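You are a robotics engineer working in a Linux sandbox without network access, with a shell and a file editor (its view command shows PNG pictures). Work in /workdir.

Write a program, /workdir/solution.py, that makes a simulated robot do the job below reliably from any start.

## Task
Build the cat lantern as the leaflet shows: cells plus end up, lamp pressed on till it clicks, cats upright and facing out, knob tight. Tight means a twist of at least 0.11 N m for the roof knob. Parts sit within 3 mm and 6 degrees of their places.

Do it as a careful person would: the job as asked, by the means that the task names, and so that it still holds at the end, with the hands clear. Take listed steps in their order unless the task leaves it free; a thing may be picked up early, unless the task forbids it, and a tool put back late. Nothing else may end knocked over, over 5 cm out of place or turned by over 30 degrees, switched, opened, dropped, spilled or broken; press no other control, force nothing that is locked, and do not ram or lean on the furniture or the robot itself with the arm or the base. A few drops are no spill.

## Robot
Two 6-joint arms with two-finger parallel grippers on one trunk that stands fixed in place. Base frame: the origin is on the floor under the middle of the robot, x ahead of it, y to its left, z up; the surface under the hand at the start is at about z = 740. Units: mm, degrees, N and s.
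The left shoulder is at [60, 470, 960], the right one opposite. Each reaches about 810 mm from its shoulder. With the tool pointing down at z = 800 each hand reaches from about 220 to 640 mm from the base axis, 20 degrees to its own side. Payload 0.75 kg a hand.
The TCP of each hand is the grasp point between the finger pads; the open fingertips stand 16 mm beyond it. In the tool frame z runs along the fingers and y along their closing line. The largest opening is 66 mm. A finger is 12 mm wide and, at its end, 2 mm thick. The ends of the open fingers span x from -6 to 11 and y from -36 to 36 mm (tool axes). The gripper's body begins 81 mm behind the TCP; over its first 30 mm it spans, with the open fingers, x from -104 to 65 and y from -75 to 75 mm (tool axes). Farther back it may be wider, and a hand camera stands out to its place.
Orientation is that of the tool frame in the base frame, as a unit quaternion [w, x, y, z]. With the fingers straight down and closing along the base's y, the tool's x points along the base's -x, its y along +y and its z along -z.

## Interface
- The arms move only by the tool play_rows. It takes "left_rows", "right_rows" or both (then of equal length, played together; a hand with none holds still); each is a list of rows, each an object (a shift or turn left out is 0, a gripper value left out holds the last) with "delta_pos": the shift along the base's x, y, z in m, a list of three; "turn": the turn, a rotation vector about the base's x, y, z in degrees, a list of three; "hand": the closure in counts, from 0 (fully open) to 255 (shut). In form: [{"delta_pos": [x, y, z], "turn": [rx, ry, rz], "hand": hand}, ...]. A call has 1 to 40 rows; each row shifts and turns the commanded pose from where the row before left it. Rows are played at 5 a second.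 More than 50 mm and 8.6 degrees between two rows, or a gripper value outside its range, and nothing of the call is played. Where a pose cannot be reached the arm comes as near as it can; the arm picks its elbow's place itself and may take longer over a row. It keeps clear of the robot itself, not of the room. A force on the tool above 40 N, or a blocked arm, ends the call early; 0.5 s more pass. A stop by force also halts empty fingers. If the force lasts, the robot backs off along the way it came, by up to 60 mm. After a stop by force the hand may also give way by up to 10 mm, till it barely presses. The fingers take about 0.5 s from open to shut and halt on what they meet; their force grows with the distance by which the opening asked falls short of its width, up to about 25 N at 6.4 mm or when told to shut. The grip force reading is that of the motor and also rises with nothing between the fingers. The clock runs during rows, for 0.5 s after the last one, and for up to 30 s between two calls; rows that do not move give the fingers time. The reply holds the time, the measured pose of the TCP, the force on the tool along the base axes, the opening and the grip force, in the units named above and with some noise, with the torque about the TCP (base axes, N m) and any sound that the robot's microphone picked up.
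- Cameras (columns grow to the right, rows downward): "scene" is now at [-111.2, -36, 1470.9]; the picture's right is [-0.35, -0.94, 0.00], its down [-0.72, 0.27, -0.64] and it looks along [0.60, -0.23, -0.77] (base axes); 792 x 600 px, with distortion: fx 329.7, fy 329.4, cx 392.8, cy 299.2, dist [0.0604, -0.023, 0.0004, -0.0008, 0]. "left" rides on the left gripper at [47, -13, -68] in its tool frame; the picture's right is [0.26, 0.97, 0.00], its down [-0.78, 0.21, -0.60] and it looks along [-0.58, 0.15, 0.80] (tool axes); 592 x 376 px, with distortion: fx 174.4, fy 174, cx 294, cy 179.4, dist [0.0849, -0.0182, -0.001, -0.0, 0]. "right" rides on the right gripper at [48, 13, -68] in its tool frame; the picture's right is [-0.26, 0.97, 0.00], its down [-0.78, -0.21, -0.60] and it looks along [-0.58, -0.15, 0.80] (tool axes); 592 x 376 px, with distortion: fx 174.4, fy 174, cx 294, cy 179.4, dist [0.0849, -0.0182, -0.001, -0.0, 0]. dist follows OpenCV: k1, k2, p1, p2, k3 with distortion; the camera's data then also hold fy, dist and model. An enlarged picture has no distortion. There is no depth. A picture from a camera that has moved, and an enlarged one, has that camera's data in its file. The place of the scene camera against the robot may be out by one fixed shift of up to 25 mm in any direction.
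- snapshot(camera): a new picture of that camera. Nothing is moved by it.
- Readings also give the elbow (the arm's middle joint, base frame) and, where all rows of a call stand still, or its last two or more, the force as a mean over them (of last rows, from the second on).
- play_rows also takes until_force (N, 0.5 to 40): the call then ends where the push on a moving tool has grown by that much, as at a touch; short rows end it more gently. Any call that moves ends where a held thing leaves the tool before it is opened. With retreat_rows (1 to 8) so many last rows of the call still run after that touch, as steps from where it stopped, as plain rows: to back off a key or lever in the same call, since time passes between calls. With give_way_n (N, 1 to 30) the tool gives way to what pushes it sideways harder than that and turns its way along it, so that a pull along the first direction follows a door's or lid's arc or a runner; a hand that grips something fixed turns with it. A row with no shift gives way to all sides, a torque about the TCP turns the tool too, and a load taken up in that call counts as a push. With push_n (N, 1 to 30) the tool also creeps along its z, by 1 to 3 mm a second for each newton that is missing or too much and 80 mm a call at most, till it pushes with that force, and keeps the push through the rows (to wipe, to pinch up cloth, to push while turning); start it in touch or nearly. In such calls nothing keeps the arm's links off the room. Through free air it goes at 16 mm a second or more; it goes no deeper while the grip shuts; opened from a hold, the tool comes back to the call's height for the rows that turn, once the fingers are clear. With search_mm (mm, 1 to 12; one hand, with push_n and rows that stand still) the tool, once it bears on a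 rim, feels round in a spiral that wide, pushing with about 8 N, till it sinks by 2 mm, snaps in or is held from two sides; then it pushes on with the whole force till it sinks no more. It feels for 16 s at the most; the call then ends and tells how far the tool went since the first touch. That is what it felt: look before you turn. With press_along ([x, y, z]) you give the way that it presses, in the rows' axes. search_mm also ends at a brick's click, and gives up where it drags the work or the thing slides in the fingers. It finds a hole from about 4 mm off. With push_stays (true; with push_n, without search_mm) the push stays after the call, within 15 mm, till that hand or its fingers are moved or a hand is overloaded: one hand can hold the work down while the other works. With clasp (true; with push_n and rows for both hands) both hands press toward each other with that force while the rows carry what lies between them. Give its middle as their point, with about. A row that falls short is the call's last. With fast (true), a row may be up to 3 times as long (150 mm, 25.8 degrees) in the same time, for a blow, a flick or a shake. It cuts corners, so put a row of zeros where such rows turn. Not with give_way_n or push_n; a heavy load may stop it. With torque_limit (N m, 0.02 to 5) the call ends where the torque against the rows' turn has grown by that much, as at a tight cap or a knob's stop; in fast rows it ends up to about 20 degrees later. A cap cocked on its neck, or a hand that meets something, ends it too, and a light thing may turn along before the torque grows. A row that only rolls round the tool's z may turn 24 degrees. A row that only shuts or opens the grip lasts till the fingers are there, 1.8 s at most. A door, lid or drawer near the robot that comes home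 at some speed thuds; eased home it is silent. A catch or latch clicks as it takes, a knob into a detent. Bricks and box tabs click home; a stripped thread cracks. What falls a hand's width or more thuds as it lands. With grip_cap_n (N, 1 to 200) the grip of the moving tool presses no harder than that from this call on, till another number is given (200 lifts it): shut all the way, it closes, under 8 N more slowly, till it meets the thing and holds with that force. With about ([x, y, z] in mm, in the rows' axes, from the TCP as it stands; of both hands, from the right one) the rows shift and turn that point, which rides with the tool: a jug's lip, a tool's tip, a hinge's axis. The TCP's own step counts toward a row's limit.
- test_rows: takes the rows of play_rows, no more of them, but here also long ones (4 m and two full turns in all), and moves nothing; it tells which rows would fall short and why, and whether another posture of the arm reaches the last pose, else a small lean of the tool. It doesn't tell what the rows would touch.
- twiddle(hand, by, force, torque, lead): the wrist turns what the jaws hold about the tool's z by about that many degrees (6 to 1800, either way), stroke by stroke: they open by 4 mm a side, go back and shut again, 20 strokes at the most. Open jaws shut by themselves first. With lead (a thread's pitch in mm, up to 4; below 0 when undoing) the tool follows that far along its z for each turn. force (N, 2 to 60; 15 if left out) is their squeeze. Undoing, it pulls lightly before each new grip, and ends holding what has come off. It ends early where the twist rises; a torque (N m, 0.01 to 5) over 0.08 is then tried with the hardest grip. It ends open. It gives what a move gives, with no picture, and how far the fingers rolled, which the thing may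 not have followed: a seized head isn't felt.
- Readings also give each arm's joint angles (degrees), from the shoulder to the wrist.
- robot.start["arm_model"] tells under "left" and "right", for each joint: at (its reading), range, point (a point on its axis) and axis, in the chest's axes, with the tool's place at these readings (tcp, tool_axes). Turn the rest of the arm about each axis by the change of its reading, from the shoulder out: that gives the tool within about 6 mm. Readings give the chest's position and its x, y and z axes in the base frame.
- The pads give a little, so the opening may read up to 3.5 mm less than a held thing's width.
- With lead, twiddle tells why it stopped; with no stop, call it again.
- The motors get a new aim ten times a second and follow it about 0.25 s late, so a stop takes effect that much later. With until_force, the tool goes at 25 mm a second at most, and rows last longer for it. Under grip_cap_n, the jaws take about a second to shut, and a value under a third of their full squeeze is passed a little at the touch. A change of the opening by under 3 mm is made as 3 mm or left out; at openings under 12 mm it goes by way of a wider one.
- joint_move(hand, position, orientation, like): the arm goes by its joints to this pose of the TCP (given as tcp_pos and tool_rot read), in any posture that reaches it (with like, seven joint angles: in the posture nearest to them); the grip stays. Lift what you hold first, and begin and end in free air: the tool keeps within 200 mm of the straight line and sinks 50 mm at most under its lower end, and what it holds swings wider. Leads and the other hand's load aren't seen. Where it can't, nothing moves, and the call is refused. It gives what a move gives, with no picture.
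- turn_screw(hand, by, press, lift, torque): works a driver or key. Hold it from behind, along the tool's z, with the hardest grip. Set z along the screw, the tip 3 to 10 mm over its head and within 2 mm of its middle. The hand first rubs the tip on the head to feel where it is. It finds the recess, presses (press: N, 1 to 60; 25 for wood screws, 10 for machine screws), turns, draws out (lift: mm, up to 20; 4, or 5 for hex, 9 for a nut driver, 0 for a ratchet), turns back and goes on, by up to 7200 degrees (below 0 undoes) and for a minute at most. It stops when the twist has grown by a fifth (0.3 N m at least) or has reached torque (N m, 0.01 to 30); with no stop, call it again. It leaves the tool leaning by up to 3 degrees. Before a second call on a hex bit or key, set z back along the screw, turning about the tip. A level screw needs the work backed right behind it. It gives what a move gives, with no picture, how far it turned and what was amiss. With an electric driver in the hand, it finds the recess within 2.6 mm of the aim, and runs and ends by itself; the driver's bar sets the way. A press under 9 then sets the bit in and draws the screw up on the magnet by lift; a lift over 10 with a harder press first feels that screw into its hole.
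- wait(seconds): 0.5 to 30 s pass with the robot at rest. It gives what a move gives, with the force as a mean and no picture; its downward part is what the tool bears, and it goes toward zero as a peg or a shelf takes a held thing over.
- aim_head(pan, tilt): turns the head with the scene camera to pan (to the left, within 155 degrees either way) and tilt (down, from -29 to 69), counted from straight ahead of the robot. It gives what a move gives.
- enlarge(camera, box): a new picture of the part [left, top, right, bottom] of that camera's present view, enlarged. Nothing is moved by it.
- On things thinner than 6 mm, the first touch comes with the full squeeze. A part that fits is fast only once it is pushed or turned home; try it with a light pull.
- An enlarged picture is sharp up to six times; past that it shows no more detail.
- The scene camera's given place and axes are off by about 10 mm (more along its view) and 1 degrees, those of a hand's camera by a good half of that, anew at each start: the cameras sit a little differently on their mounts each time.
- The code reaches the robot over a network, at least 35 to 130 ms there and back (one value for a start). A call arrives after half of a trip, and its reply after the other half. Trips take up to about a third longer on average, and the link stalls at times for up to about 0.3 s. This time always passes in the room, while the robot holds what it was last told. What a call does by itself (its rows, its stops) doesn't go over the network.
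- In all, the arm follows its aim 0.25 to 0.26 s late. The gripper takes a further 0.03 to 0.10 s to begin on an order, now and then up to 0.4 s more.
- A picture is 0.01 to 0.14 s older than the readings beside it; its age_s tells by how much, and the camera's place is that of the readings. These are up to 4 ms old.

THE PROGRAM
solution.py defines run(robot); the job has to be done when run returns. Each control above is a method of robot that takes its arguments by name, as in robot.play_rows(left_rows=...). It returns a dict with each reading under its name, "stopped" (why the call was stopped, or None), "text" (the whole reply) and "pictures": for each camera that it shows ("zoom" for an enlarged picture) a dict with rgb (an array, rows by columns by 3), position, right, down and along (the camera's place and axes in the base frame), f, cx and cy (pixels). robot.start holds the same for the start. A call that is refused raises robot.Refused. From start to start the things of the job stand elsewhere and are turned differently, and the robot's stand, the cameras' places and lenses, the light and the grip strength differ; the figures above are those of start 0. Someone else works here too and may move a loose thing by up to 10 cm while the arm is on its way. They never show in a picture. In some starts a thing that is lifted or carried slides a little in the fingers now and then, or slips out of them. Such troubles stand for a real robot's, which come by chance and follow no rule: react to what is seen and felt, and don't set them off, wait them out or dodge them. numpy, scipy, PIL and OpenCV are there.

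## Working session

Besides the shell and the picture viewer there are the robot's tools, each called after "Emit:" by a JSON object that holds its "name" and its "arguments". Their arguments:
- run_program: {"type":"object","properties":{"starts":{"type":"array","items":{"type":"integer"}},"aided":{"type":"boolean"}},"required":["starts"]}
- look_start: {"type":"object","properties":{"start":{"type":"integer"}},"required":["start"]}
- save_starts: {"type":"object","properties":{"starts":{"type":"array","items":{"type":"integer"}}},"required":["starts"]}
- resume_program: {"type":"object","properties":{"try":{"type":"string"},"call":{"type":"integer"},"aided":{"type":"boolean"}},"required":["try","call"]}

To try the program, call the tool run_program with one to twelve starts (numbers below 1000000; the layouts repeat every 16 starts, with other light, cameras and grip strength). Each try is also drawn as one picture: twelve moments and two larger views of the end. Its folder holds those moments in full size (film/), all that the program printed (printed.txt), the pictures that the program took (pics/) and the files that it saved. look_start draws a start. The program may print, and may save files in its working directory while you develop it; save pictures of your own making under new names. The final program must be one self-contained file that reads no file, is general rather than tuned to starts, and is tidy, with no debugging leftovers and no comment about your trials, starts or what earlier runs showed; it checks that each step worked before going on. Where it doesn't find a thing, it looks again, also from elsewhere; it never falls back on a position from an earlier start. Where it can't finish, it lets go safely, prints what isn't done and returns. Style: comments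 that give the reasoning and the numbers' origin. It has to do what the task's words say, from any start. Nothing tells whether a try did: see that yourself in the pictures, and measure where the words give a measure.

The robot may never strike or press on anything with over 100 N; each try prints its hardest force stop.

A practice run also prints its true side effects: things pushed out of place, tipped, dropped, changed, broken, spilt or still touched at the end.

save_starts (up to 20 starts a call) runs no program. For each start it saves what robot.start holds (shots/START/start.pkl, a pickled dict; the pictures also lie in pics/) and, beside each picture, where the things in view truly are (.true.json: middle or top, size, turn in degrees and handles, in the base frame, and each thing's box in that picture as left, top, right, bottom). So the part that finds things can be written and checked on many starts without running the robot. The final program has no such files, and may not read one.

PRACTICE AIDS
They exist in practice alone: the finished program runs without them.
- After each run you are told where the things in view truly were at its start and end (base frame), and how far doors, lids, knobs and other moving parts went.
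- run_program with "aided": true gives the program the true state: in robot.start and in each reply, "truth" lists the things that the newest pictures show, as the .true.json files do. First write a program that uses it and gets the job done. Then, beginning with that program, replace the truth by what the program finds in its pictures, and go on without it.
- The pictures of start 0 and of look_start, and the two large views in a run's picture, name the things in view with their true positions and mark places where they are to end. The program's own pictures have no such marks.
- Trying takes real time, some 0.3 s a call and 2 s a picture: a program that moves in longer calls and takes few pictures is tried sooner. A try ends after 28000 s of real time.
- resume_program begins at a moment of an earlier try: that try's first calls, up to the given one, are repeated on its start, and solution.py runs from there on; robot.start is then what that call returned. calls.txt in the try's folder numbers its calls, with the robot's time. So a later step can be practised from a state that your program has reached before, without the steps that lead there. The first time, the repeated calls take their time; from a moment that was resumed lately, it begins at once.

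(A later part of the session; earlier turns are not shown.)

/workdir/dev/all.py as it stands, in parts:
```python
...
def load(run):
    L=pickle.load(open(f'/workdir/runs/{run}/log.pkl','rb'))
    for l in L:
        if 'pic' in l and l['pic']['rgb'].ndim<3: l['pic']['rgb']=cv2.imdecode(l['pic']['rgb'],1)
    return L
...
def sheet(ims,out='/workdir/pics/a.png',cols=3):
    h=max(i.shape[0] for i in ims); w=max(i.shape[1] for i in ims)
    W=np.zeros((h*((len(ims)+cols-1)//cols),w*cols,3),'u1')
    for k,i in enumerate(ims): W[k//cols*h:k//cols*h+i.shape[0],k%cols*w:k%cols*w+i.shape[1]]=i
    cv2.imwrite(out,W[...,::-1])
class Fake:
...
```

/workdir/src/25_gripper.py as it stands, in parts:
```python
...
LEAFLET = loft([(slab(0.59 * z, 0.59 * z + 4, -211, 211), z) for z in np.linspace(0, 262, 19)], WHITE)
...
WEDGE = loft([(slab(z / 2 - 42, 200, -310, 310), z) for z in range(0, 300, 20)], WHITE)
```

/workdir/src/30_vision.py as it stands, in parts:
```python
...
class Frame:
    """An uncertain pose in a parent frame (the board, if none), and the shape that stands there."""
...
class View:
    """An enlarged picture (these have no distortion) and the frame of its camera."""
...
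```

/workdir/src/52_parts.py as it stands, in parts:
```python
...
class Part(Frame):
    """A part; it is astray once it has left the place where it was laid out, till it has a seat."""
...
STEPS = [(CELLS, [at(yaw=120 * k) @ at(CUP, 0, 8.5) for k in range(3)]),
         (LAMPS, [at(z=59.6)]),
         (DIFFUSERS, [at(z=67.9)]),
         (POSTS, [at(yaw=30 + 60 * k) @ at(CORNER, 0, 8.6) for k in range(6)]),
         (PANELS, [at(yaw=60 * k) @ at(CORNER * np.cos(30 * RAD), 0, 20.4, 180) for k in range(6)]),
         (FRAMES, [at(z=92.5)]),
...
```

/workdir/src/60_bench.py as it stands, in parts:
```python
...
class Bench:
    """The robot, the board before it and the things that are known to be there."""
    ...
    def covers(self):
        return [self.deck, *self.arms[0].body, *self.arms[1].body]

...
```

```bash
cd /workdir && cat src/65_planning.py; cat build.py
```

```text
# ---------------------------------------------------------------- choosing grips
# The kit lies mostly on the left and the lantern on the right, and with the tool upright
# neither arm reaches both.  So every grip is rated for each arm where a part lies and where it
# belongs.  If no one grip serves for both, the part is set down on the way and taken anew, or
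# passed from hand to hand.

GAP = 12             # the open fingers are this much wider than the part
BACK = 40            # the fingers come and go by this much along their length
PASSING = 6          # what passing a part costs, against about 1 for leaning the tool by 30 degrees
RELAY = 3.5          # what setting it down and taking it anew costs
LEAD = 1.25          # the pitch of the knob's thread, as on any M8 stud


def opened(width):
    """Openings under 12 mm are reached by way of wider ones, so they are not asked for."""
    return np.clip(width + GAP, 15, WIDEST)


def strain(arm, q):
    """What a posture costs: joints near their ends, a twisted wrist, and having failed in it before.

    As the elbow straightens from about 58 degrees, the soft joints hold the tool ever less well.
    """
    slack = room_in_joints(q)
    cost = (np.maximum(10 - slack, 0) ** 2 / 40 + np.maximum(58 - q[..., 2], 0) ** 2 / 70
            + (np.abs(q[..., 3]) + np.abs(q[..., 5])) / 300
            + sum(4 * (np.abs(q - failed).max(-1) < 15) for failed in arm.shunned))
    return np.where(slack > 0, cost, np.inf)


def effort(arm, room, poses, widths, moves):
    """What it costs to work at each of these tool poses; infinite where the arm cannot.

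    moves lists the way there and back as (rise, mm back along the tool, whether the hand is open).
    """
    shape, poses = poses.shape[:-2], poses.reshape(-1, 4, 4)
    widths = np.broadcast_to(widths, shape).ravel()
    legs = [shifted(poses @ at(z=-back), Z * rise) for rise, back, _ in moves]
    q = np.array([arm.joints(leg) for leg in legs])
    cost = strain(arm, q).max(0) + (angle_between(poses[:, :3, 2], -Z) / 30) ** 2
    # Near a straight wrist a short move would whirl the forearm round.
    cost[np.ptp(q, axis=0).max(1) > 40] = np.inf
    good = np.isfinite(cost)
    for margins, fine in (((1, 2, 5), np.inf), ((2, 4, 8), 8), ((3, 6, 12), 1.5), ((5, 9, 16), 0.7)):
        for leg, joints, (_, _, is_open) in zip(legs, q, moves):
            for width in np.unique(widths):
                mine = good & (widths == width)
                good[mine] = room.takes_hand(leg[mine], arm.side, opened(width) if is_open else width, margins)
            good[good] = room.clear(leg[good] @ arm.wrist(joints[good]), FOREARM_POINTS, 16)
        cost[~good] += fine
    return cost.reshape(shape)


def headroom(kind, T, room):
    """How far a part must rise from a pose to be 8 mm clear of everything."""
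    points = carry(T, kind.points)
    return max(20, (room.height(points, 8) - points[:, 2]).max() + 8)


def pick_efforts(arm, room, part):
    """The cost of taking a part, for each of its grips and each turn that maps it on itself."""
    kind = part.kind
    rise = headroom(kind, part.T, room)
    moves = [(0, 0, True), (0, BACK / 2, True), (0, BACK, True), (rise / 2, 0, False), (rise, 0, False)]
    return effort(arm, room, part.T @ kind.turns @ kind.grips[:, None], kind.widths[:, None], moves) + kind.costs[:, None]


def letting_down(rise, drop):
    return [(rise, 0, False), ((rise + drop) / 2, 0, False), (drop, 0, True), (drop, BACK / 2, True), (drop, BACK, True)]


def place_efforts(arm, room, kind, seat, grips, widths):
    """The cost of seating a part, for each of these grips, each turn and each height of letting go."""
    rise = max(headroom(kind, seat, room), kind.entry + 8)
    poses = seat @ kind.turns @ grips[:, None]
    return np.stack([effort(arm, room, poses, np.reshape(widths, (-1, 1)), letting_down(rise, kind.proud + drop))
                     + drop / 10 for drop in kind.drops], -1)


def parking(bench, kind):
    """Two free spots on the board where a part can stand, as near to both shoulders as may be."""
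    x, y = np.array([BOARD_X, BOARD_Y]) - 6 - kind.shape.high[:2].max()
    spots = np.array([at(a, b) for a in np.arange(-x, x, 15) for b in np.arange(-y, y, 15)])
    spots = spots[bench.room().clear(spots, kind.points * [1, 1, 0] + Z * 11, 20)]
    found = []
    for spot in sorted(spots, key=lambda T: max(norm((T - arm.stand)[:2, 3]) for arm in bench.arms)):
        if len(found) < 2 and all(norm(spot - other) > 60 for other in found):
            found.append(spot)
    return found


def best_of(costs):
    """The least cost in a table, and where it stands."""
    return (costs.min(), np.unravel_index(costs.argmin(), costs.shape)) if costs.size else (np.inf, None)


def hands_apart(other, T, side, width):
    """The least distance from a hand to the points of another.  The palm's points lie far apart, so it needs more."""
    tips, roots, palm = hand_points(side, width)
    gaps = other.query(carry(T, np.concatenate([tips, roots, palm])), distance_upper_bound=22)[0]
    return (np.minimum(gaps, 22) - np.repeat([0, 4, 12], [len(tips), len(roots), len(palm)])).min()


class Ways:
    """What it costs to bring a part to one seat from any grip, with up to two passes."""

    def __init__(self, bench, kind, seat, room, spots=()):
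        self.bench, self.kind, self.seat, self.known = bench, kind, seat, {}
        direct = {arm: place_efforts(arm, room, kind, seat, kind.grips, kind.widths).min((1, 2)) + kind.costs
                  for arm in bench.arms}
        self.spots, self.room = spots, room if spots else None
        self.onward = [RELAY + min((pick_efforts(arm, room, Part(kind, spot)).min(1) + direct[arm]).min() for arm in direct)
                       for spot in spots]
        for arm in direct:
            relayed = self.relay(arm, kind.grips, kind.widths).min((0, 2), initial=np.inf)
            direct[arm] = np.minimum(direct[arm], relayed + kind.costs)
        # A first guess at the passes: two hands need about a right angle between them.
        axes = (kind.turns @ kind.grips[:, None])[..., :3, 2]
        apart = np.einsum('ik,jtk->ijt', axes[:, 0], axes).min(2)
        passing = np.where(apart < 0.6, PASSING + 1.5 * (1 + apart) ** 2, np.inf)
        self.hoped = [direct]
        for _ in range(2):
            self.hoped.append({arm: np.minimum(direct[arm], (passing + self.hoped[-1][bench.other(arm)]).min(1))
                               for arm in direct})

    def relay(self, arm, grips, widths):
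        """The cost of going on by way of each spot, for each of these grips and each turn."""
        costs = [effort(arm, self.room, spot @ self.kind.turns @ grips[:, None], np.reshape(widths, (-1, 1)),
                        letting_down(25, 0)) + onward for spot, onward in zip(self.spots, self.onward)]
        return np.reshape(costs, (-1, len(grips), self.kind.folds))

    def cost(self, arm, g, passes=2):
        """The cost from holding a part by its grip number g."""
        if (arm, g, passes) not in self.known:
            cost = self.hoped[0][arm][g]
            if self.hoped[passes][arm][g] < cost:
                cost = min(cost, self.meeting(arm, self.kind.grips[g], self.kind.widths[g], passes - 1)[0])
            self.known[arm, g, passes] = cost
        return self.known[arm, g, passes]

    def meeting(self, giver, grip, width, more=1):
        """The best pass, with so many more to follow at most: cost, giver's tool pose, taker's grip and width."""
        bench, kind, taker = self.bench, self.kind, self.bench.other(giver)
        turns = kind.turns[::1 + kind.folds // 24]
        grips = (turns @ kind.grips[:, None]).reshape(-1, 4, 4)
        hoped = np.repeat(self.hoped[more][taker], len(turns))
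        near = np.flatnonzero(np.isfinite(hoped) & (grips[:, :3, 2] @ grip[:3, 2] < 0.6))
        grips, hoped, numbers = grips[near], hoped[near], near // len(turns)
        # The hands meet midway between the shoulders, each from its own side, at any spin about that line.
        across = unit(grips[:, :3, 2] - grip[:3, 2]) * giver.sign
        side = unit(np.cross(across, grips[:, :3, 2] + grip[:3, 2] + 0.01 * grip[:3, 0]))
        middle = (grips[:, :3] @ [*PINCH, 1] + carry(grip, PINCH)) / 2
        spins = pose([-70, bench.deck.T[1, 3], 200], about(1, np.arange(0, 360, 20)))
        places = spins @ inv(pose(middle, np.stack([side, across, np.cross(side, across)], -1)))[:, None]
        tools = {giver: places @ grip, taker: places @ grips[:, None]}
        postures = sum(strain(arm, arm.joints(T)) + strain(arm, arm.joints(T @ at(z=-BACK))) / 2
                       + np.maximum(T[..., 2, 2], 0) * 4 for arm, T in tools.items())
        costs = PASSING + postures.min(1, initial=np.inf) / 2
        hand = [cKDTree(carry(grip, np.concatenate(hand_points(giver.side, w)))) for w in (width, opened(width))]
        room, best = bench.room(), (np.inf,)
        for k in np.argsort(costs + hoped):
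            if costs[k] + hoped[k] >= best[0]:
                break
            # First the taker's open hand comes, then the giver's opens and goes.
            gap, held, spin = 9, kind.widths[numbers[k]], postures[k].argmin()
            for given, G, w in ((0, grips[k], held), (0, grips[k], opened(held)), (1, grips[k], held),
                                (0, grips[k] @ at(z=-15), opened(held)), (1, shifted(grips[k], 15 * grip[:3, 2]), held)):
                gap = min(gap, hands_apart(hand[given], G, taker.side, w)) if gap > 2 else gap
            cost = costs[k] + (9 - gap) ** 2 / 8
            if gap > 2 and cost + hoped[k] < best[0] and all(
                    room.takes_hand(T[k, spin, None], arm.side, WIDEST, (20, 20, 20))[0] for arm, T in tools.items()):
                cost += self.cost(taker, numbers[k], more)
                if cost < best[0]:
                    best = (cost, tools[giver][k, spin], grips[k], held)
        return best


def in_order(bench, kind, seats):
    """The ways to some seats, in an order that leaves the hand room at all of them.

    It is found backward: the last seat is the one that is easiest with all the others filled.
    """
    seats, ordered = list(seats), []
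    spare = [p for p in bench.parts if p.kind is kind and p.seat is None]
    while seats:
        ways = [Ways(bench, kind, seat, bench.room(spare * (not ordered), [
            Part(kind, other) for other in seats if other is not seat])) for seat in seats]
        last = np.argmin([min(costs.min() for costs in w.hoped[0].values()) for w in ways])
        ordered.insert(0, ways[last])
        del seats[last]
    return ordered


def choose(bench, ordered):
    """The part to take for the first of these seats, the arm, the grip and its width."""
    ways, kind = ordered[0], ordered[0].kind
    parts = [p for p in bench.parts if p.kind is kind and p.seat is None]
    parts = [p for p in parts if p.astray] or parts
    # A part that is hemmed in now may be free later, so the later seats count on room all round.
    room = bench.room(parts)
    later = np.array([[min(*((costs[arm].min(1) + w.hoped[2][arm]).min() for arm in costs), 50) for w in ordered]
                      for costs in ({arm: pick_efforts(arm, room, p) for arm in bench.arms} for p in parts)])[:, 1:]
    options = []
    for k, part in enumerate(parts):
        rest, room = np.delete(later, k, 0), bench.room([part])
        rest = rest[linear_sum_assignment(rest)].sum()
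        for arm in bench.arms:
            options += [(rest + costs.min(), part, arm, g, costs.argmin())
                        for g, costs in enumerate(pick_efforts(arm, room, part))]
    best = (np.inf,)
    for cost, part, arm, g, t in sorted(options, key=lambda o: o[0] + ways.hoped[2][o[2]][o[3]]):
        if cost + ways.hoped[2][arm][g] >= best[0] or len(ways.known) > 60 and np.isfinite(best[0]):
            break
        if cost + ways.cost(arm, g) < best[0]:
            best = (cost + ways.cost(arm, g), part, arm, kind.turns[t] @ kind.grips[g], kind.widths[g])
    if len(best) == 1:
        raise Trouble(f'no hand can bring a {kind.name} to its place')
    return best[1:]


def screwed(T, axis, angles):
    """A pose, carried along the knob's thread by these angles.  Below 0 they screw the knob on."""
    return pose(axis + Z * angles[:, None] * LEAD / 360, about(2, angles)) @ pose(-axis) @ T


def stroke(arm, axis, T, way):
    """Joint readings that take the tool from a pose round the knob's axis, as far as the arm works well.

    A leaning tool swings the wrist out and in.  Near a straight elbow, friction would turn that
    into a rise that lifts the loose roof; so the elbow then has to stay more bent.
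    """
    q = arm.joints(screwed(T, axis, np.arange(0, 321, 8) * way))
    bent = q[1:, 2] > 42 + min(angle_between(T[:3, 2], -Z), 13)
    good = bent & (room_in_joints(q[1:]) > 5) & (np.abs(np.diff(q, axis=0)).max(1) < 20)
    return q[1:1 + np.argmin(np.r_[good, False])]


def best_stroke(bench, knob, way, short):
    """The arm and the grip that turn the knob farthest or, for a short turn, that stir shoulder and elbow least."""
    def merit(arm, grip):
        T = knob.T @ grip
        path = np.r_[[arm.joints(T)], stroke(arm, knob.T[:3, 3], T, way)]
        if len(path) < 5:
            return -np.inf
        gain = -2 * np.ptp(path[:3, 1:3], axis=0).max() if short else len(path)
        return gain - angle_between(T[:3, 2], -Z) / 4 - (strain(arm, path[0]) + strain(arm, arm.joints(T @ at(z=-BACK)))) / 4

    grips = pinches(KNOB_RIM, 0, (0, -8, 8, -16, 16, -25, 25, -35, 35), range(0, 360, 5))
    best = max(((arm, grip) for arm in bench.arms for grip, _, _ in grips), key=lambda option: merit(*option))
    if np.isinf(merit(*best)):
        raise Trouble('no hand can turn the knob')
    return best
import glob,sys,re,pickle,base64,zlib
# build.py                             -> final solution.py
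# build.py dev [file.py] [RUN:CALL]... -> with the logging harness, an experiment, and states for resume_program
src='\n\n'.join(open(f).read() for f in sorted(glob.glob('/workdir/src/*.py')))
if len(sys.argv)>1:
    src=re.sub(r'(?m)^(\s*)#dbg ',r'\1',src)
    src+=open('/workdir/dev/state.py').read()+'\nSKIP=[]\n'; S={}
    for f in sys.argv[2:]:
        if ':' not in f: src+='\n'+open(f).read(); continue
        run,call=f.split(':'); d='/workdir/runs/'+run
        r=[x[2] for x in pickle.load(open(d+'/log.pkl','rb'))[:int(call)+1] if 't' in x[2]][-1]
        S[round(r['t'],1)]=pickle.load(open(d+'/states.pkl','rb'))[int(call)]
    src+='\nSTATES=pickle.loads(zlib.decompress(base64.b64decode(%r)))\n'%base64.b64encode(zlib.compress(pickle.dumps(S)))
    src+=open('/workdir/dev/harness.py').read()
else:
    src=re.sub(r'(?m)^\s*#dbg .*\n','',src)
compile(src,'solution.py','exec')
open('/workdir/solution.py','w').write(src); print(len(src.split('\n')),'lines')
```

```bash
cd /workdir && python - <<'E'
import pickle
for s in (66,68):
    L=pickle.load(open(f'runs/021_start{s}/log.pkl','rb'))
    for k in range(117,len(L)):
        n,a,r=L[k]
        if n=='play_rows': print(s,k,r['stopped'],r['left_joint angles'],[x for x in r if not x.startswith(('left_','right_','chest','head','t','pictures','stopped'))],[x[:150] for x in r['text'].split('\n') if 'reach' in x])
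E
grep -h "out of reach" runs/0{18,19,20}*/out.txt | cut -c1-220 | head -20
```

```text
66 117 None [42.0, 45.6, 0.0, 63.1, 0.1, 41.4, -5.4] ["left joints allow a turn about the tool's z of"] []
66 118 None [61.4, 62.5, 0.0, 14.0, -10.8, 74.0, 15.5] ["left joints allow a turn about the tool's z of"] []
66 119 None [61.4, 63.9, 0.0, 13.8, -10.8, 74.0, 15.5] ["left joints allow a turn about the tool's z of", 'heard'] []
66 121 None [61.4, 57.3, 0.0, 21.7, -10.8, 72.0, 16.0] ["left joints allow a turn about the tool's z of"] []
66 122 None [61.2, 60.4, 0.0, 14.3, -10.8, 76.1, 15.1] ['left hand out of reach, approached as far as the arm can', "left joints allow a turn about the tool's z of"] ['left hand out of reach, approached as far as the arm can: row 1 (row 1: the arm is stretched; short by 7.0 mm and 0.0 degrees)']
66 123 None [61.2, 60.7, 0.0, 13.3, -10.8, 76.5, 15.2] ['left hand out of reach, approached as far as the arm can', "left joints allow a turn about the tool's z of"] ['left hand out of reach, approached as far as the arm can: row 1 (row 1: the arm is stretched; short by 45.0 mm and 4.0 degrees)']
66 131 None [61.2, 61.1, 0.0, 13.1, -10.8, 76.6, 15.1] ['left hand out of reach, approached as far as the arm can', "left joints allow a turn about the tool's z of"] ['left hand out of reach, approached as far as the arm can: row 1 (row 1: the arm is stretched; short by 46.0 mm and 4.0 degrees)']
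66 132 None [61.2, 61.2, 0.0, 12.5, -10.6, 76.6, 14.7] ['left hand out of reach, approached as far as the arm can', "left joints allow a turn about the tool's z of"] ['left hand out of reach, approached as far as the arm can: row 1 (row 1: the arm is stretched; short by 48.0 mm and 4.0 degrees)']
68 118 None [36.9, 47.8, 0.0, 59.9, -6.2, 43.7, 9.8] ["left joints allow a turn about the tool's z of"] []
68 119 None [36.9, 50.5, 0.0, 57.5, -6.2, 43.0, 9.8] ["left joints allow a turn about the tool's z of"] []
68 120 None [36.9, 50.5, 0.0, 57.5, -6.2, 43.1, 9.8] ["left joints allow a turn about the tool's z of"] []
68 121 None [36.8, 49.0, 0.0, 56.5, -5.9, 45.6, 9.4] ["left joints allow a turn about the tool's z of"] []
68 122 None [53.6, 62.1, 0.0, 21.2, -13.8, 69.3, 25.8] ["left joints allow a turn about the tool's z of"] []
68 123 None [53.6, 62.0, 0.0, 22.9, -13.9, 68.4, 26.0] ["left joints allow a turn about the tool's z of"] []
68 125 None [53.6, 61.9, 0.0, 20.5, -13.5, 71.8, 25.1] ["left joints allow a turn about the tool's z of"] []
68 126 None [53.5, 62.3, 0.0, 15.4, -13.3, 75.2, 24.4] ['left hand out of reach, approached as far as the arm can', "left joints allow a turn about the tool's z of"] ['left hand out of reach, approached as far as the arm can: row 1 (row 1: the arm is stretched; short by 3.0 mm and 1.0 degrees)']
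68 127 None [53.5, 63.6, 0.0, 13.3, -13.3, 76.3, 24.1] ['left hand out of reach, approached as far as the arm can', "left joints allow a turn about the tool's z of"] ['left hand out of reach, approached as far as the arm can: row 1 (row 1: the arm is stretched; short by 47.0 mm and 3.0 degrees)']
68 135 None [53.5, 64.2, 0.0, 12.3, -13.3, 76.6, 24.1] ['left hand out of reach, approached as far as the arm can', "left joints allow a turn about the tool's z of"] ['left hand out of reach, approached as far as the arm can: row 1 (row 1: the arm is stretched; short by 48.0 mm and 3.0 degrees)']
68 136 None [53.5, 64.3, 0.0, 12.2, -13.3, 76.6, 24.1] ["right joints allow a turn about the tool's z of"] []
68 138 None [53.5, 64.4, 0.0, 12.0, -13.3, 76.6, 23.7] ['left hand out of reach, approached as far as the arm can', "left joints allow a turn about the tool's z of"] ['left hand out of reach, approached as far as the arm can: row 1 (row 1: the arm is stretched; short by 48.0 mm and 3.0 degrees)']
68 139 None [53.5, 64.5, 0.0, 12.0, -13.3, 76.6, 23.7] ["right joints allow a turn about the tool's z of"] []
68 140 None [53.5, 64.5, 0.0, 12.0, -13.3, 76.6, 23.7] ['left hand out of reach, approached as far as the arm can', "left joints allow a turn about the tool's z of"] ['left hand out of reach, approached as far as the arm can: row 1 (row 1: the arm is stretched; short by 48.0 mm and 3.0 degrees)']
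```

```bash
cd /workdir && cat src/20_shapes.py src/25_gripper.py; cat dev/s2.py; cat dev/all.py; grep -n "TROUBLE\|GAVE UP" runs/019_start51/out.txt runs/013_start24/out.txt runs/013_start26/out.txt | cut -c1-200 | head -20; grep -h "heard\|thud" runs/0{18,19,20}*/out.txt | head
```

```text
# ---------------------------------------------------------------- the kit
# Sizes are measured in enlarged pictures of the parts, to about 0.1 mm.  The board's frame has
# its origin on the board under the middle of the lantern's base, x away from the robot, z up.

BROWN, GREY, BLACK, WOOD = (165, 100, 58), (70, 65, 65), (42, 29, 18), (227, 200, 148)
CREAM, ORANGE, STEEL, WHITE = (188, 159, 120), (235, 180, 85), (195, 190, 185), (215, 210, 202)
BLUE, GOLD, AMBER, YELLOW = (56, 57, 78), (190, 135, 45), (225, 190, 140), (228, 220, 148)

BOARD_X, BOARD_Y, TABLE_Z = 135, 369, -14    # half sizes; the table lies one board's thickness lower
CORNER = 54.0                                # from the lantern's middle to a post
SILL = 20.6                                  # height of the sockets and of the sills between them
CUP = 15.5                                   # from the middle to a cell's cup
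POST_HOLDERS = [(-7.8 + 55 * i, 122 + 50 * j) for i in range(3) for j in range(2)]
PANEL_RACKS = [(-7.8 + 55 * i, 245 + 80 * j) for i in range(3) for j in range(2)]
CELL_RINGS = [(-88, 245 + 45 * i) for i in range(3)]
FRAME_REST = (66, -170, 9)


def triangle(flat, apex):
    """A triangle with cut corners, one of them toward -x, by its sides' distances from the middle."""
    y = (apex - flat / 2) / np.sin(60 * RAD)
    return np.array([turn(Z * 120 * k) @ [flat, side * y, 0] for k in range(3) for side in (-1, 1)])[:, :2]


def rib(bevel):
    """The outline of one of a post's three ribs, which lies toward -x between two grooves."""
    radius, groove = 8.5 - bevel, 1.85 + bevel
    lip = np.arcsin(groove / radius) / RAD
    outer = [radius * heading(a) for a in np.linspace(120 + lip, 240 - lip, 5)]
    return np.array(outer + [turn(Z * 240) @ [3.3, -groove, 0], turn(Z * 120) @ [3.3, groove, 0]])[:, :2]


BASE = joined(
    lathe([(69, 0), (69, 7.1), (68, 8)], BROWN, 6, 30),
    block(6, 42, 8, SILL - 0.1, BROWN).moved(at(CORNER * np.cos(30 * RAD))).around(6),
    loft([(triangle(7.25, 9.25), 8), (triangle(7.25, 9.25), SILL), (triangle(4.95, 6.95), SILL),
          (triangle(4.05, 6.05), SILL - 1.2), (triangle(4.05, 6.05), 8.5)], BROWN).moved(at(CORNER)).around(6, 30),
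    lathe([(9.47, 8), (9.47, 26.5), (8.4, 26.5), (7.45, 25.5), (7.45, 8.5)], BROWN).moved(at(CUP)).around(3),
    lathe([(4, 8), (4, 65.5), (3, 66.6)], STEEL, 16))
BOARD = joined(
    block(2 * BOARD_X, 2 * BOARD_Y, TABLE_Z, 0, WOOD),
    block(8.8, 27.6, 0, 7.6, GREY).moved(at(63.4)).around(3),
    *(lathe([(10.4, 0), (10.4, 12.6), (8.3, 12.6), (8.3, 0.5)], GREY, 16).moved(at(*p)) for p in CELL_RINGS),
    *(lathe([(9.9, 0), (9.9, 12.5), (7.5, 12.5), (7.5, 0.5)], GREY, 16).moved(at(*p)) for p in POST_HOLDERS),
    *(loft([(rectangle(10.6, 54.7), 0), (rectangle(10.6, 54.7), 12), (rectangle(4, 47.7), 12),
            (rectangle(4, 47.7), 0.5)], GREY).moved(at(*p)) for p in PANEL_RACKS))
POST = joined(
    loft([(triangle(3, 5), 0), (triangle(3.9, 5.9), 0.9), (triangle(3.9, 5.9), 11.2)], BLACK),
    loft([(rib(0), 11.2), (rib(0), 83), (rib(0.9), 84)], BLACK).around(3),
    lathe([(3.8, 11.2), (3.8, 84)], BLACK, 6, 30),
    lathe([(2.95, 84), (2.95, 89.3), (1.35, 90.9)], BLACK, 12))
PANEL = block(3.05, 46.4, 0, 70.4, CREAM)
FRAME = joined(
    block(10, 38.5, 0.8, 7.7, ORANGE).moved(at(CORNER * np.cos(30 * RAD))).around(6),
    lathe([(3.4, 1.3), (4.7, 0), (9.05, 0), (9.05, 8), (4.7, 8), (3.4, 6.7), (3.4, 1.3)], ORANGE, 16)
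    .moved(at(CORNER)).around(6, 30))
CELL = lathe([(6.4, 0), (7.07, 0.8), (7.07, 34.25), (7.07, 48.85), (6.55, 49.65), (2.75, 49.65), (2.75, 50.2)],
             [BLUE] * 3 + [WHITE] * 3 + [STEEL] * 2)
LAMP = lathe([(4.2, 8), (4.2, 1.1), (5.3, 0), (23.05, 0), (23.05, 8), (9.95, 8), (9.95, 18), (5, 18.2), (5, 19.6)],
             [WHITE] * 8 + [YELLOW] * 2, 32)
DIFFUSER = lathe([(10.5, 13.6), (10.5, 1), (11.5, 0), (13.57, 0), (13.57, 12.6), (12.5, 15.45), (3, 17.3)], AMBER, 32)
KNOB = lathe([(4.3, 9), (4.3, 0), (8.65, 0), (8.95, 0.3), (8.95, 10), (13.3, 12.05), (13.3, 22.1), (8.2, 25.9), (3, 26.4)], GOLD)
ROOF = joined(
    loft([(slab(38.2, 40.2, -15, 15), 0), (slab(38.2, 41.4, -15, 15), 2), (slab(38.2, 41.4, -15, 15), 6.8)], BROWN).around(6),
    lathe([(68, 6.8), (68, 9.3), (16.05, 33.5), (16.05, 46.3), (15.1, 47.8)], BROWN, 6, 30),
    lathe([(3.9, 47.8), (3.9, 56.4), (3.3, 57)], STEEL, 12))
# ---------------------------------------------------------------- the robot and the room
# The hand is measured in the scene camera's pictures and given in the tool's frame.

def box(x0, x1, y0, y1, z0, z1):
    return loft([(slab(x0, x1, y0, y1), z0), (slab(x0, x1, y0, y1), z1)], GREY)


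def finger(way):
    """A finger whose tip touches y = 0, from sections (z, x from, x to, y from, y to)."""
    sections = [(-78, -15, 21, 7, 32), (-56, -27, 25, 7.4, 33), (-42, -22.8, 20, 6, 27.7), (16, -1.6, 8.5, 0, 1.7)]
    return loft([(slab(x0, x1, *sorted((way * y0, way * y1))), z) for z, x0, x1, y0, y1 in sections], GREY)


FINGERS = [finger(1), finger(-1)]
# The rail, the wrist, the housing and its stalk on the back of the hand, and the hand's camera.
PALMS = {side: joined(box(-20, 22, -75, 75, -111, -75), box(-28, 28, -28, 28, -200, -111),
                      box(-106, -55, -23, 23, -142, -92), box(-55, -20, -18, 18, -135, -88),
                      box(34, 66, y - 15, y + 15, -92, -60)) for side, y in (('left', -13), ('right', 13))}
LOWER_ARM = box(-42, 42, -34, 34, -300, 22)
PINCH = np.array([3.4, 0, 11])                   # the middle of the pads, 5 mm behind the tips
DECK = box(-150, 180, -620, 620, 700, 835)       # the plate that the arms stand on, in the robot's frame
# The leaflet leans back by 30.5 degrees behind the board.  The wedge holds it wherever it may stand there.
LEAFLET = loft([(slab(0.59 * z, 0.59 * z + 4, -211, 211), z) for z in np.linspace(0, 262, 19)], WHITE)
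LEAFLET_REST = (180, 35, TABLE_Z + 1)
WEDGE = loft([(slab(z / 2 - 42, 200, -310, 310), z) for z in range(0, 300, 20)], WHITE)
# offline: the first round of search on saved survey views, with the second looks planned only
from s1 import *
def dbg(*a): print('  ',*[('%.2f'%x if isinstance(x,(float,np.floating)) else x) for x in a])
import all as A; A.dbg=dbg
for run in sys.argv[1:]:
    b,V=sv(run); t=time.time(); print(run)
    for a in b.arms: a.q=b.rest_joints(a); a.width=66; a.update()
    b.overview=lambda:[v for v in V if v.scene]
    n=[0]
    def above(p):
        n[0]+=1
        if n[0]>1: raise StopIteration
        return [v for v in V if not v.scene]
    b.views_from_above=above
    def nv(arm,point,eyes,size):
        q=b.vantage(arm,point,eyes)
        print('      look',arm.side,None if q is None else (q,(arm.tool_at(q)@arm.camera.T)[:3,3]-point)); return []
    b.near_view=nv
    try: b.search([CELLS,CELLS,CELLS,LAMPS,DIFFUSERS,ROOFS,KNOBS])
    except StopIteration: print('   second round')
    print('   %.0f s'%(time.time()-t),flush=True)
import glob,pickle,time,json,sys,os,re
ALL=[]
def dbg(*a): pass
def keep(*a): pass
for _f in sorted(glob.glob('/workdir/src/*.py')): exec(compile(re.sub(r'(?m)^(\s*)#dbg ',r'\1',open(_f).read()),_f,'exec'))
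np.set_printoptions(precision=2,suppress=True,linewidth=200)
def load(run):
    L=pickle.load(open(f'/workdir/runs/{run}/log.pkl','rb'))
    for l in L:
        if 'pic' in l and l['pic']['rgb'].ndim<3: l['pic']['rgb']=cv2.imdecode(l['pic']['rgb'],1)
    return L
def static():
    return [Frame(at(),shape=BOARD),Frame(at(),shape=BASE),Frame(at(*FRAME_REST),shape=FRAME)]+[Frame(at(*p,1,-90),shape=POST) for p in POST_HOLDERS]+[Frame(at(*p,.3)@pose(R=turn(Y*2.3)),shape=PANEL) for p in PANEL_RACKS]
def overlay(v,things,others=(),sc=1,title=''):
    im=cv2.resize(v.smooth,None,fx=sc,fy=sc,interpolation=cv2.INTER_CUBIC)
    o=Outline(v,list(things),list(others),most=3000); ok=o.agreement()
    for q,a in zip(o.pixels,ok):
        cv2.circle(im,tuple(np.round(((q+.5)*sc-.5)*8).astype(int)),6,(0,255,0) if a else (255,0,255),-1,cv2.LINE_AA,3)
    cv2.putText(im,title,(3,14),0,.5,(0,255,255),1)
    return im
def sheet(ims,out='/workdir/pics/a.png',cols=3):
    h=max(i.shape[0] for i in ims); w=max(i.shape[1] for i in ims)
    W=np.zeros((h*((len(ims)+cols-1)//cols),w*cols,3),'u1')
    for k,i in enumerate(ims): W[k//cols*h:k//cols*h+i.shape[0],k%cols*w:k%cols*w+i.shape[1]]=i
    cv2.imwrite(out,W[...,::-1])
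class Fake:
    def __init__(s,n): s.start=pickle.load(open(f'/workdir/shots/{n}/start.pkl','rb'))
POST00={0:(382,42),1:(482,-8),2:(482,42),3:(432,92),4:(482,42),5:(382,-58),6:(482,-8),7:(432,-108),8:(432,42),9:(382,-58),10:(382,92),11:(432,-8),12:(432,92),13:(432,-8),14:(482,-58),15:(432,92)}
def origin(n): return np.array([POST00[n%16][0]+8,POST00[n%16][1]-122,754.])
def rundir(run):
    return (glob.glob(f'/workdir/keep/{run}*')+glob.glob(f'/workdir/runs/{run}*'))[0]
class Log:
    def __init__(s,run):
        s.d=rundir(run); s.all=pickle.load(open(s.d+'/log.pkl','rb')); s.start=s.all[0][2]
        s.calls=[l for l in s.all if l[0]!='note']; s.notes=[l[1] for l in s.all if l[0]=='note']
    def pic(s,n):
        k=sum(c[0]=='enlarge' for c in s.calls[:n]); f=sorted(glob.glob(s.d+'/pics/*_zoom.png'),key=lambda f:int(f.split('/')[-1].split('_')[0]))[k]
        p=s.calls[n][2]['pictures']['zoom']; return dict(p,rgb=cv2.imread(f)[...,::-1].copy())
def survey(n):
    """scene views, hand views (frozen), truth of survey run of layout n"""
    L=Log('0[01][089]_start%d'%(16+n)); S=[]; H=[]
    for k in L.notes:
        v=View(L.pic(k['n']),Frame(k['cam'])); v.n=k['n']
        v.covers=[Frame(k['deck'],shape=DECK)]
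        for T,w,F,side in zip(k['tools'],k['widths'],k['forearms'],('right','left')):
            v.covers+=[Frame(T@at(y=s*w/2),shape=f) for f,s in zip(FINGERS,(1,-1))]+[Frame(T,shape=PALMS[side]),Frame(F,shape=LOWER_ARM)]
        (S if k['tag']=='scene' else H).append(v)
    tr={(t['name'],tuple(t['centre'])):t for k in L.notes for t in L.calls[k['n']][2].get('truth',[]) if 'centre' in t}
    return S,H,list(tr.values()),L
runs/019_start51/out.txt:276: 483.2 #326 TROUBLE the fingers did not get hold of the post
runs/019_start51/out.txt:406: 651.5 #475 TROUBLE the post does not go into its seat
runs/019_start51/out.txt:478: 729.1 #549 TROUBLE the post does not go into its seat
runs/019_start51/out.txt:548: 804.3 #619 TROUBLE the post does not go into its seat
runs/019_start51/out.txt:626: 891.1 #697 TROUBLE the post does not go into its seat
runs/019_start51/out.txt:633: 893.4 #704 TROUBLE the post cannot be made out in the hand
runs/019_start51/out.txt:683: 953.1 #757 TROUBLE the post cannot be made out in the hand
runs/019_start51/out.txt:690: 963.9 #764 TROUBLE the post cannot be made out in the hand
runs/019_start51/out.txt:697: 977.2 #771 TROUBLE the post cannot be made out in the hand
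runs/019_start51/out.txt:725:1035.8 #813 TROUBLE the post cannot be made out in the hand
runs/019_start51/out.txt:732:1046.2 #820 TROUBLE the post cannot be made out in the hand
runs/019_start51/out.txt:739:1050.7 #827 TROUBLE the post cannot be made out in the hand
runs/019_start51/out.txt:746:1064.1 #834 TROUBLE the post cannot be made out in the hand
runs/019_start51/out.txt:747:1064.1 #834 GAVE UP the post cannot be made out in the hand
runs/013_start24/out.txt:456: 768.9 #577 TROUBLE the panel does not go into its seat
runs/013_start24/out.txt:475: 790.8 #598 TROUBLE the panel does not sit right
runs/013_start24/out.txt:523: 860.6 #662 TROUBLE the panel does not go into its seat
runs/013_start24/out.txt:599: 988.5 #763 TROUBLE no clear way for the right arm
runs/013_start24/out.txt:605: 993.0 #769 TROUBLE no clear way for the right arm
runs/013_start24/out.txt:611: 997.3 #775 TROUBLE no clear way for the right arm
```

```bash
cd /workdir && cat src/30_vision.py
```

```text
# ---------------------------------------------------------------- seeing
# Poses are measured by laying the edges of the shapes over those of a picture.

class Frame:
    """An uncertain pose in a parent frame (the board, if none), and the shape that stands there."""

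    def __init__(self, T, cov=None, parent=None, shape=None):
        self.T, self.cov, self.parent, self.shape = T, cov, parent, shape

    def place(self):
        return self.T if self.parent is None else self.parent.place() @ self.T

    def rides_on(self, other):
        return self is other or self.parent is not None and self.parent.rides_on(other)

    def attach(self, parent):
        self.T = self.place() if parent is None else inv(parent.place()) @ self.place()
        self.parent = parent


class View:
    """An enlarged picture (these have no distortion) and the frame of its camera."""

    def __init__(self, picture, camera):
        self.camera, self.covers, self.light = camera, [], np.zeros(3)
        self.f, self.centre = picture['f'], np.array([picture['cx'], picture['cy']])
        smooth = cv2.GaussianBlur(np.asarray(picture['rgb'], np.float32), (0, 0), 0.9)
        self.smooth, self.size = cv2.convertScaleAbs(smooth), np.array(smooth.shape[1::-1])
        # Whole numbers spare memory; the slopes count in sixteenths of a grey level a pixel.
        self.gx, self.gy = (np.int16(np.round(cv2.Sobel(smooth, cv2.CV_32F, k, 1 - k, scale=2))) for k in (1, 0))
        # Most pixels lie on no edge, so the median slope is the camera's grain.
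        self.faint = max(32.0, 2.5 * float(np.median(np.hypot(self.gx[::3, ::3], self.gy[::3, ::3]))))
        self.found = self.distances = None

    def freeze(self, covers):
        """Makes the view fit to keep: notes where its camera and the robot's own parts now are."""
        self.camera = Frame(self.camera.place()) if self.camera.parent else self.camera
        self.covers = [Frame(thing.place(), shape=thing.shape) for thing in covers]
        return self

    def pixels(self, points):
        """Where points given in the camera's axes show."""
        return points[..., :2] / np.maximum(points[..., 2:], 1e-6) * self.f + self.centre

    def project(self, points):
        return self.pixels(carry(inv(self.camera.place()), points))

    def rays(self, pixels):
        flat = (np.asarray(pixels, float) - self.centre) / self.f
        return np.concatenate([flat, np.ones_like(flat[..., :1])], -1)

    def on_level(self, pixels, z):
        """The points at height z that these pixels show."""
        T = self.camera.place()
        way = self.rays(pixels) @ T[:3, :3].T
        return T[:3, 3] + way * ((z - T[2, 3]) / way[..., 2:])

    def inside(self, pixels, border=4):
        return ((pixels > border) & (pixels < self.size - 1 - border)).all(-1)

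    def read(self, image, pixels):
        grid = np.asarray(pixels, np.float32).reshape(len(pixels), -1, 2)
        values = cv2.remap(image, grid, None, cv2.INTER_LINEAR, borderMode=cv2.BORDER_REPLICATE)
        return np.float32(values).reshape(*np.shape(pixels)[:-1], -1)

    def edge_distances(self):
        """For each of 8 directions, every pixel's distance in quarter pixels to the nearest edge that faces that way."""
        if self.distances is None:
            best = np.argmax(np.hypot(self.gx, self.gy), 2)[..., None]
            gx, gy = (np.take_along_axis(g, best, 2)[..., 0] for g in (self.gx, self.gy))
            self.found = cv2.Canny(gx, gy, self.faint, 1.8 * self.faint, L2gradient=True) > 0
            way = np.arctan2(gy, gx) * (8 / np.pi)
            blanks = (np.uint8(~self.found | (np.abs(wrapped(way - k, 8)) > 0.9)) for k in range(8))
            self.distances = np.array([np.uint8(np.minimum(4 * cv2.distanceTransform(blank, cv2.DIST_L2, 3) + 0.5, 255))
                                       for blank in blanks])
        return self.distances

    def surfaces(self, things):
        """The triangles that face the camera within its view, in its axes, and whose they are."""
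        back = inv(self.camera.place())
        low, high = self.rays([[0, 0], self.size])[:, :2]
        found, owners = [np.zeros((0, 3, 3))], [np.zeros((0, 2), int)]
        for k, thing in enumerate(things):
            t = carry(back @ thing.place(), thing.shape.triangles)
            out = (t[..., :2] < low * t[..., 2:]).all(1) | (t[..., :2] > high * t[..., 2:]).all(1)
            keep = np.flatnonzero(~out.any(1))
            keep = keep[(np.cross(t[keep, 0], t[keep, 1]) * t[keep, 2]).sum(1) < 0]
            found.append(t[keep])
            owners.append(np.c_[np.full(len(keep), k), keep])
        return np.concatenate(found), np.concatenate(owners)

    def covered(self, things):
        """A picture that is 1 where these things show."""
        mask = np.zeros(self.size[::-1], np.uint8)
        for corners in self.surfaces(things)[0]:
            kept = []
            for a, b in zip(corners, np.roll(corners, -1, axis=0)):
                kept += [a] if a[2] > 5 else []
                kept += [a + (b - a) * (5 - a[2]) / (b[2] - a[2])] if (a[2] > 5) != (b[2] > 5) else []
            if kept:
                cv2.fillConvexPoly(mask, np.round(self.pixels(np.array(kept))).astype(np.int32), 1)
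        return mask

    def cast(self, triangles, pixels):
        """The depth of the nearest of these triangles at each pixel, and its index (-1 for none)."""
        rays = self.rays(pixels).astype(np.float32)
        sides = np.cross(triangles, np.roll(triangles, -1, axis=1))
        volume = (sides[:, 0] * triangles[:, 2]).sum(1)
        walls = unit(sides).astype(np.float32)
        depth, index = np.full(len(rays), np.inf), np.full(len(rays), -1)
        for start in range(0, len(rays), 1000):
            i, j = np.nonzero(np.logical_and.reduce([rays[start:start + 1000] @ walls[:, k].T <= 0
                                                     for k in range(3)]))
            i += start
            far = volume[j] / np.minimum((rays[i] * sides[j].sum(1)).sum(1), -1e-9)
            order = np.argsort(-far)
            depth[i[order]], index[i[order]] = far[order], j[order]
        return depth, index


class Outline:
    """Points along those edges of some things that a view should show."""

    def __init__(self, view, things, others, most=700, whole=False):
        self.view, self.things = view, things
        back = inv(view.camera.place())
        ends, owner = [], []
        for k, thing in enumerate(things):
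            T, shape = back @ thing.place(), thing.shape
            e = carry(T, shape.edges)
            facing = ((shape.normals @ T[:3, :3].T) * unit(e[:, :1])).sum(2) < 0
            shows = (facing[:, 0] != facing[:, 1]) | (shape.sharp & facing.any(1))
            ends.append(e[shows & (e[..., 2].max(1) > 20)])
            owner.append(np.full(len(ends[-1]), k))
        ends, owner = np.concatenate(ends), np.concatenate(owner)
        # Cut edges short 20 mm before the camera, then space points evenly in the picture.
        for a, b in ((0, 1), (1, 0)):
            near = ends[:, a, 2] < 20
            part = (20 - ends[near, a, 2:]) / (ends[near, b, 2:] - ends[near, a, 2:])
            ends[near, a] += part * (ends[near, b] - ends[near, a])
        px = view.pixels(ends)
        length = norm(px[:, 1] - px[:, 0], axis=1)
        length[(px < 0).all(1).any(1) | (px > view.size).all(1).any(1)] = 0
        total = np.cumsum(length)
        along = np.arange(2, total[-1] if len(total) else 0, 4.0)
        edge = np.searchsorted(total, along)
        part = (1 - (total[edge] - along) / length[edge])[:, None]
        pixels = px[edge, 0] * (1 - part) + px[edge, 1] * part
        keep = np.flatnonzero(view.inside(pixels, 6))
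        keep = keep[::1 + len(keep) // (2 * most)]
        edge, part, pixels = edge[keep], part[keep], pixels[keep]
        depth = 1 / ((1 - part[:, 0]) / ends[edge, 0, 2] + part[:, 0] / ends[edge, 1, 2])
        solid = things if whole else things + [t for t in others if t not in things] + view.covers
        front = view.cast(view.surfaces(solid)[0], pixels)[0]
        keep = np.flatnonzero(front > depth - 0.3)
        edge = edge[keep]
        self.pixels, self.owner = pixels[keep], owner[edge]
        self.points = view.rays(self.pixels) * depth[keep, None]
        self.normal = unit(px[edge, 1] - px[edge, 0]) @ [[0, 1], [-1, 0]]
        # An edge is found to about 0.4 pixel, and the shapes are true to about 0.1 mm.
        self.noise = np.hypot(0.4, 0.1 * view.f / depth[keep])

    def motion(self, free):
        """How each point moves in the picture with a change of the free frames: points x 2 x 6n."""
        view, p = self.view, self.points
        lens = np.zeros((len(p), 2, 3))
        lens[:, 0, 0] = lens[:, 1, 1] = view.f / p[:, 2]
        lens[:, :, 2] = -view.f * p[:, :2] / p[:, 2:] ** 2
        columns = []
        for frame in free:
            T = inv(view.camera.place()) @ frame.place()
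            sign = np.array([int(t.rides_on(frame)) for t in self.things]) - view.camera.rides_on(frame)
            swing = np.cross(T[:3, :3].T, (p - T[:3, 3])[:, None]).transpose(0, 2, 1) * RAD
            columns.append(np.concatenate([lens @ T[:3, :3], lens @ swing], 2) * sign[self.owner, None, None])
        return np.concatenate(columns, 2)

    def candidates(self, reach):
        """The three clearest edges across each point: their offsets in pixels and their weights."""
        view, steps = self.view, np.arange(-reach - 1, reach + 2)
        spots = self.pixels[:, None] + steps[:, None] * self.normal[:, None]
        n, gx, gy = self.normal[:, None, None], view.read(view.gx, spots), view.read(view.gy, spots)
        slope = (gx * n[..., 0] + gy * n[..., 1]) / 1.5
        across = norm(slope, axis=2)[:, 1:-1]
        aslant = norm(gx * n[..., 1] - gy * n[..., 0], axis=2)[:, 1:-1] / 1.5
        # The lens blurs light, which goes about as the square of the grey level; so the edge is
        # where that square is steepest.  The grey level itself is steepest nearer the dark side.
        steep = norm(slope * (view.read(view.smooth, spots) + 10), axis=2)
        a, b, c = steep[:, :-2], steep[:, 1:-1], steep[:, 2:]
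        peak = (b > a) & (b >= c) & (across > view.faint) & (aslant < 0.6 * across)
        offset = steps[1:-1] + 0.5 * (a - c) / np.minimum(a - 2 * b + c, -1e-6) * peak
        weight = peak * across / (across + 3 * view.faint)
        best = np.argsort(-weight, 1)[:, :3]
        return np.take_along_axis(offset, best, 1), np.take_along_axis(weight, best, 1)

    def agreement(self):
        """Which points have an edge of the picture right under them."""
        if not len(self.pixels):
            return np.zeros(0, bool)
        offset, weight = self.candidates(4)
        return ((weight > 0) & (np.abs(offset) < 0.8 + 1.5 * self.noise[:, None])).any(1)


def block_diagonal(blocks):
    M = np.zeros((6 * len(blocks),) * 2)
    for k, b in enumerate(blocks):
        M[6 * k:6 * k + 6, 6 * k:6 * k + 6] = b
    return M


def search(outlines, free, cov):
    """The change, within the reach of cov, that brings the outlines nearest to edges of the pictures.

    Many guesses are scored, and the best ones bred, while the tolerated distance shrinks.
    """
    random = np.random.default_rng(0)
    root = np.linalg.cholesky(cov)
    picks = [slice(None, None, 1 + len(o.pixels) // 220) for o in outlines]
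    moves = [o.motion(free)[pick] @ root for o, pick in zip(outlines, picks)]
    flat = np.concatenate(moves).reshape(-1, len(cov))
    power, axes = np.linalg.eigh(flat.T @ flat / len(flat))
    swing = np.sqrt(np.maximum(power, 1e-9))
    tolerance = 1.5
    while np.prod(np.maximum(1, 2.5 * swing / tolerance)) > 3000:
        tolerance *= 1.15
    guesses = random.standard_normal((4000, len(cov))) * 1.25 * (swing > 0.3 * tolerance)
    guesses[0] = 0
    while True:
        score = -0.004 * (guesses ** 2).sum(1)
        for o, pick, move in zip(outlines, picks, moves):
            distances = o.view.edge_distances()
            way = np.round(np.arctan2(o.normal[pick, 1], o.normal[pick, 0]) * 8 / np.pi).astype(int) % 8
            u, v = (np.clip(np.float32(guesses) @ np.float32(move[:, k] @ axes).T + o.pixels[pick, k] + 0.5,
                            0, o.view.size[k] - 1).astype(np.int32) for k in (0, 1))
            near = distances[way, v, u] / np.float32(4 * tolerance)
            score += (1 / (1 + near * near)).sum(1) / (len(flat) / 2)
        best = guesses[np.argsort(-score)[:50]]
        if tolerance <= 1.5:
            return root @ axes @ best[0]
        jitter = np.minimum(0.7 * tolerance / swing, 0.4)
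        guesses = np.r_[best, np.repeat(best, 24, 0) + random.standard_normal((1200, len(cov))) * jitter]
        tolerance = max(1.5, 0.7 * tolerance)


def fit(views, things, free, others, wide=True):
    """Moves the free frames till the things lie on the pictures' edges, within their covariances.

    Returns the share of the outline that agrees, the number of its points and the new covariances.
    """
    first = [frame.T for frame in free]
    cov = block_diagonal([frame.cov for frame in free])
    prior = np.linalg.inv(cov)
    information = prior
    for reach in ((0,) if wide else ()) + (6, 3):
        outlines = [o for o in (Outline(view, things, others) for view in views) if len(o.pixels) > 5]
        if not outlines:
            return 0.0, 0, [frame.cov for frame in free]
        if reach == 0:
            step = search(outlines, free, cov)
        else:
            J = np.concatenate([(o.motion(free) * o.normal[..., None]).sum(1) for o in outlines])
            offset, weight = (np.concatenate(c) for c in zip(*(o.candidates(reach) for o in outlines)))
            noise = np.concatenate([o.noise for o in outlines])[:, None]
            gone = np.concatenate([change_of(T, frame.T) for T, frame in zip(first, free)])
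            step = np.zeros(len(cov))
            for slack in np.geomspace(reach / 2.5, reach / 8, 7):
                miss = offset - (J @ step)[:, None]
                like = weight * np.exp(-0.5 * miss ** 2 / (slack ** 2 + noise ** 2))
                # Neighbouring points err alike, so about eight of them count as one.
                share = like / (like.sum(1, keepdims=True) + 0.15) / noise ** 2 / 8
                information = prior + (J * share.sum(1)[:, None]).T @ J
                step = np.linalg.solve(information, J.T @ (share * offset).sum(1) - prior @ gone)
        for k, frame in enumerate(free):
            frame.T = nudged(frame.T, step[6 * k:6 * k + 6])
    agree = ((weight > 0) & (np.abs(offset - (J @ step)[:, None]) < 0.6 + 1.5 * noise)).any(1)
    after = np.linalg.inv(information)
    return agree.mean(), len(agree), [after[k:k + 6, k:k + 6] for k in range(0, len(after), 6)]
```

```bash
cd /workdir && mkdir -p keep/drop && for s in 64 65 67 71 72 74; do cp runs/021_start$s/drop.pkl keep/drop/$s.pkl; done; ls -la keep/drop; cat > dev/dr.py <<'E'
from all import *
def loadd(s):
    D=pickle.load(open(f'/workdir/keep/drop/{s}.pkl','rb'))
    b=Bench(Fake(s%16)); b.deck.T=D['deck']; b.leaflet=Frame(D['leaflet'][0],shape=LEAFLET if D['leaflet'][1] else WEDGE)
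    K={k.name:k for k,_ in STEPS}; b.parts=[Part(K[n],T) for n,T in D['parts']]
    shapes=[c.shape for c in b.covers()]
    def mk(d):
        v=View(dict(rgb=cv2.imdecode(d['png'],1),f=d['f'],cx=d['cx'],cy=d['cy']),Frame(d['cam'])); v.light=d['light']
        v.covers=[Frame(T,shape=sh) for T,sh in zip(d['covers'],shapes)]; v.raw=cv2.imdecode(d['png'],1); return v
    return b,[mk(d) for d in D['tiles']],[mk(d) for d in D['above']],[(K[n],a,c) for n,a,c in D['gone']]
if __name__=='__main__':
    for s in map(int,sys.argv[1:]):
        b,T,A,G=loadd(s)
        sheet([v.raw for v in A],f'/workdir/pics/drop{s}.png',3)
        print(s,[v.size for v in A])
E
cd dev && python dr.py 64 65 67 71 72 74
```

```text
total 36308
drwxr-xr-x  2 agent agent    4096 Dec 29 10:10 .
drwxr-xr-x 40 agent agent    4096 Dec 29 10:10 ..
-rw-r--r--  1 agent agent 5583195 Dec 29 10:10 64.pkl
-rw-r--r--  1 agent agent 6422405 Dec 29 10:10 65.pkl
-rw-r--r--  1 agent agent 5419964 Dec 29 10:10 67.pkl
-rw-r--r--  1 agent agent 6522519 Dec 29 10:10 71.pkl
-rw-r--r--  1 agent agent 7062675 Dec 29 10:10 72.pkl
-rw-r--r--  1 agent agent 6147062 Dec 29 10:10 74.pkl
64 [array([592, 380]), array([592, 380]), array([592, 380]), array([592, 380]), array([592, 380]), array([592, 380]), array([592, 380])]
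65 [array([592, 380]), array([592, 380]), array([592, 380]), array([592, 380]), array([592, 380]), array([592, 380]), array([592, 380])]
67 [array([592, 380]), array([592, 380]), array([592, 380]), array([592, 380]), array([592, 380]), array([592, 380]), array([592, 380])]
71 [array([592, 380]), array([592, 380]), array([592, 380]), array([592, 380]), array([592, 380]), array([592, 380]), array([592, 380])]
72 [array([592, 380]), array([592, 380]), array([592, 380]), array([592, 380]), array([592, 380]), array([592, 380]), array([592, 380])]
74 [array([592, 380]), array([592, 380]), array([592, 380]), array([592, 380]), array([592, 380]), array([592, 380]), array([592, 380])]
```

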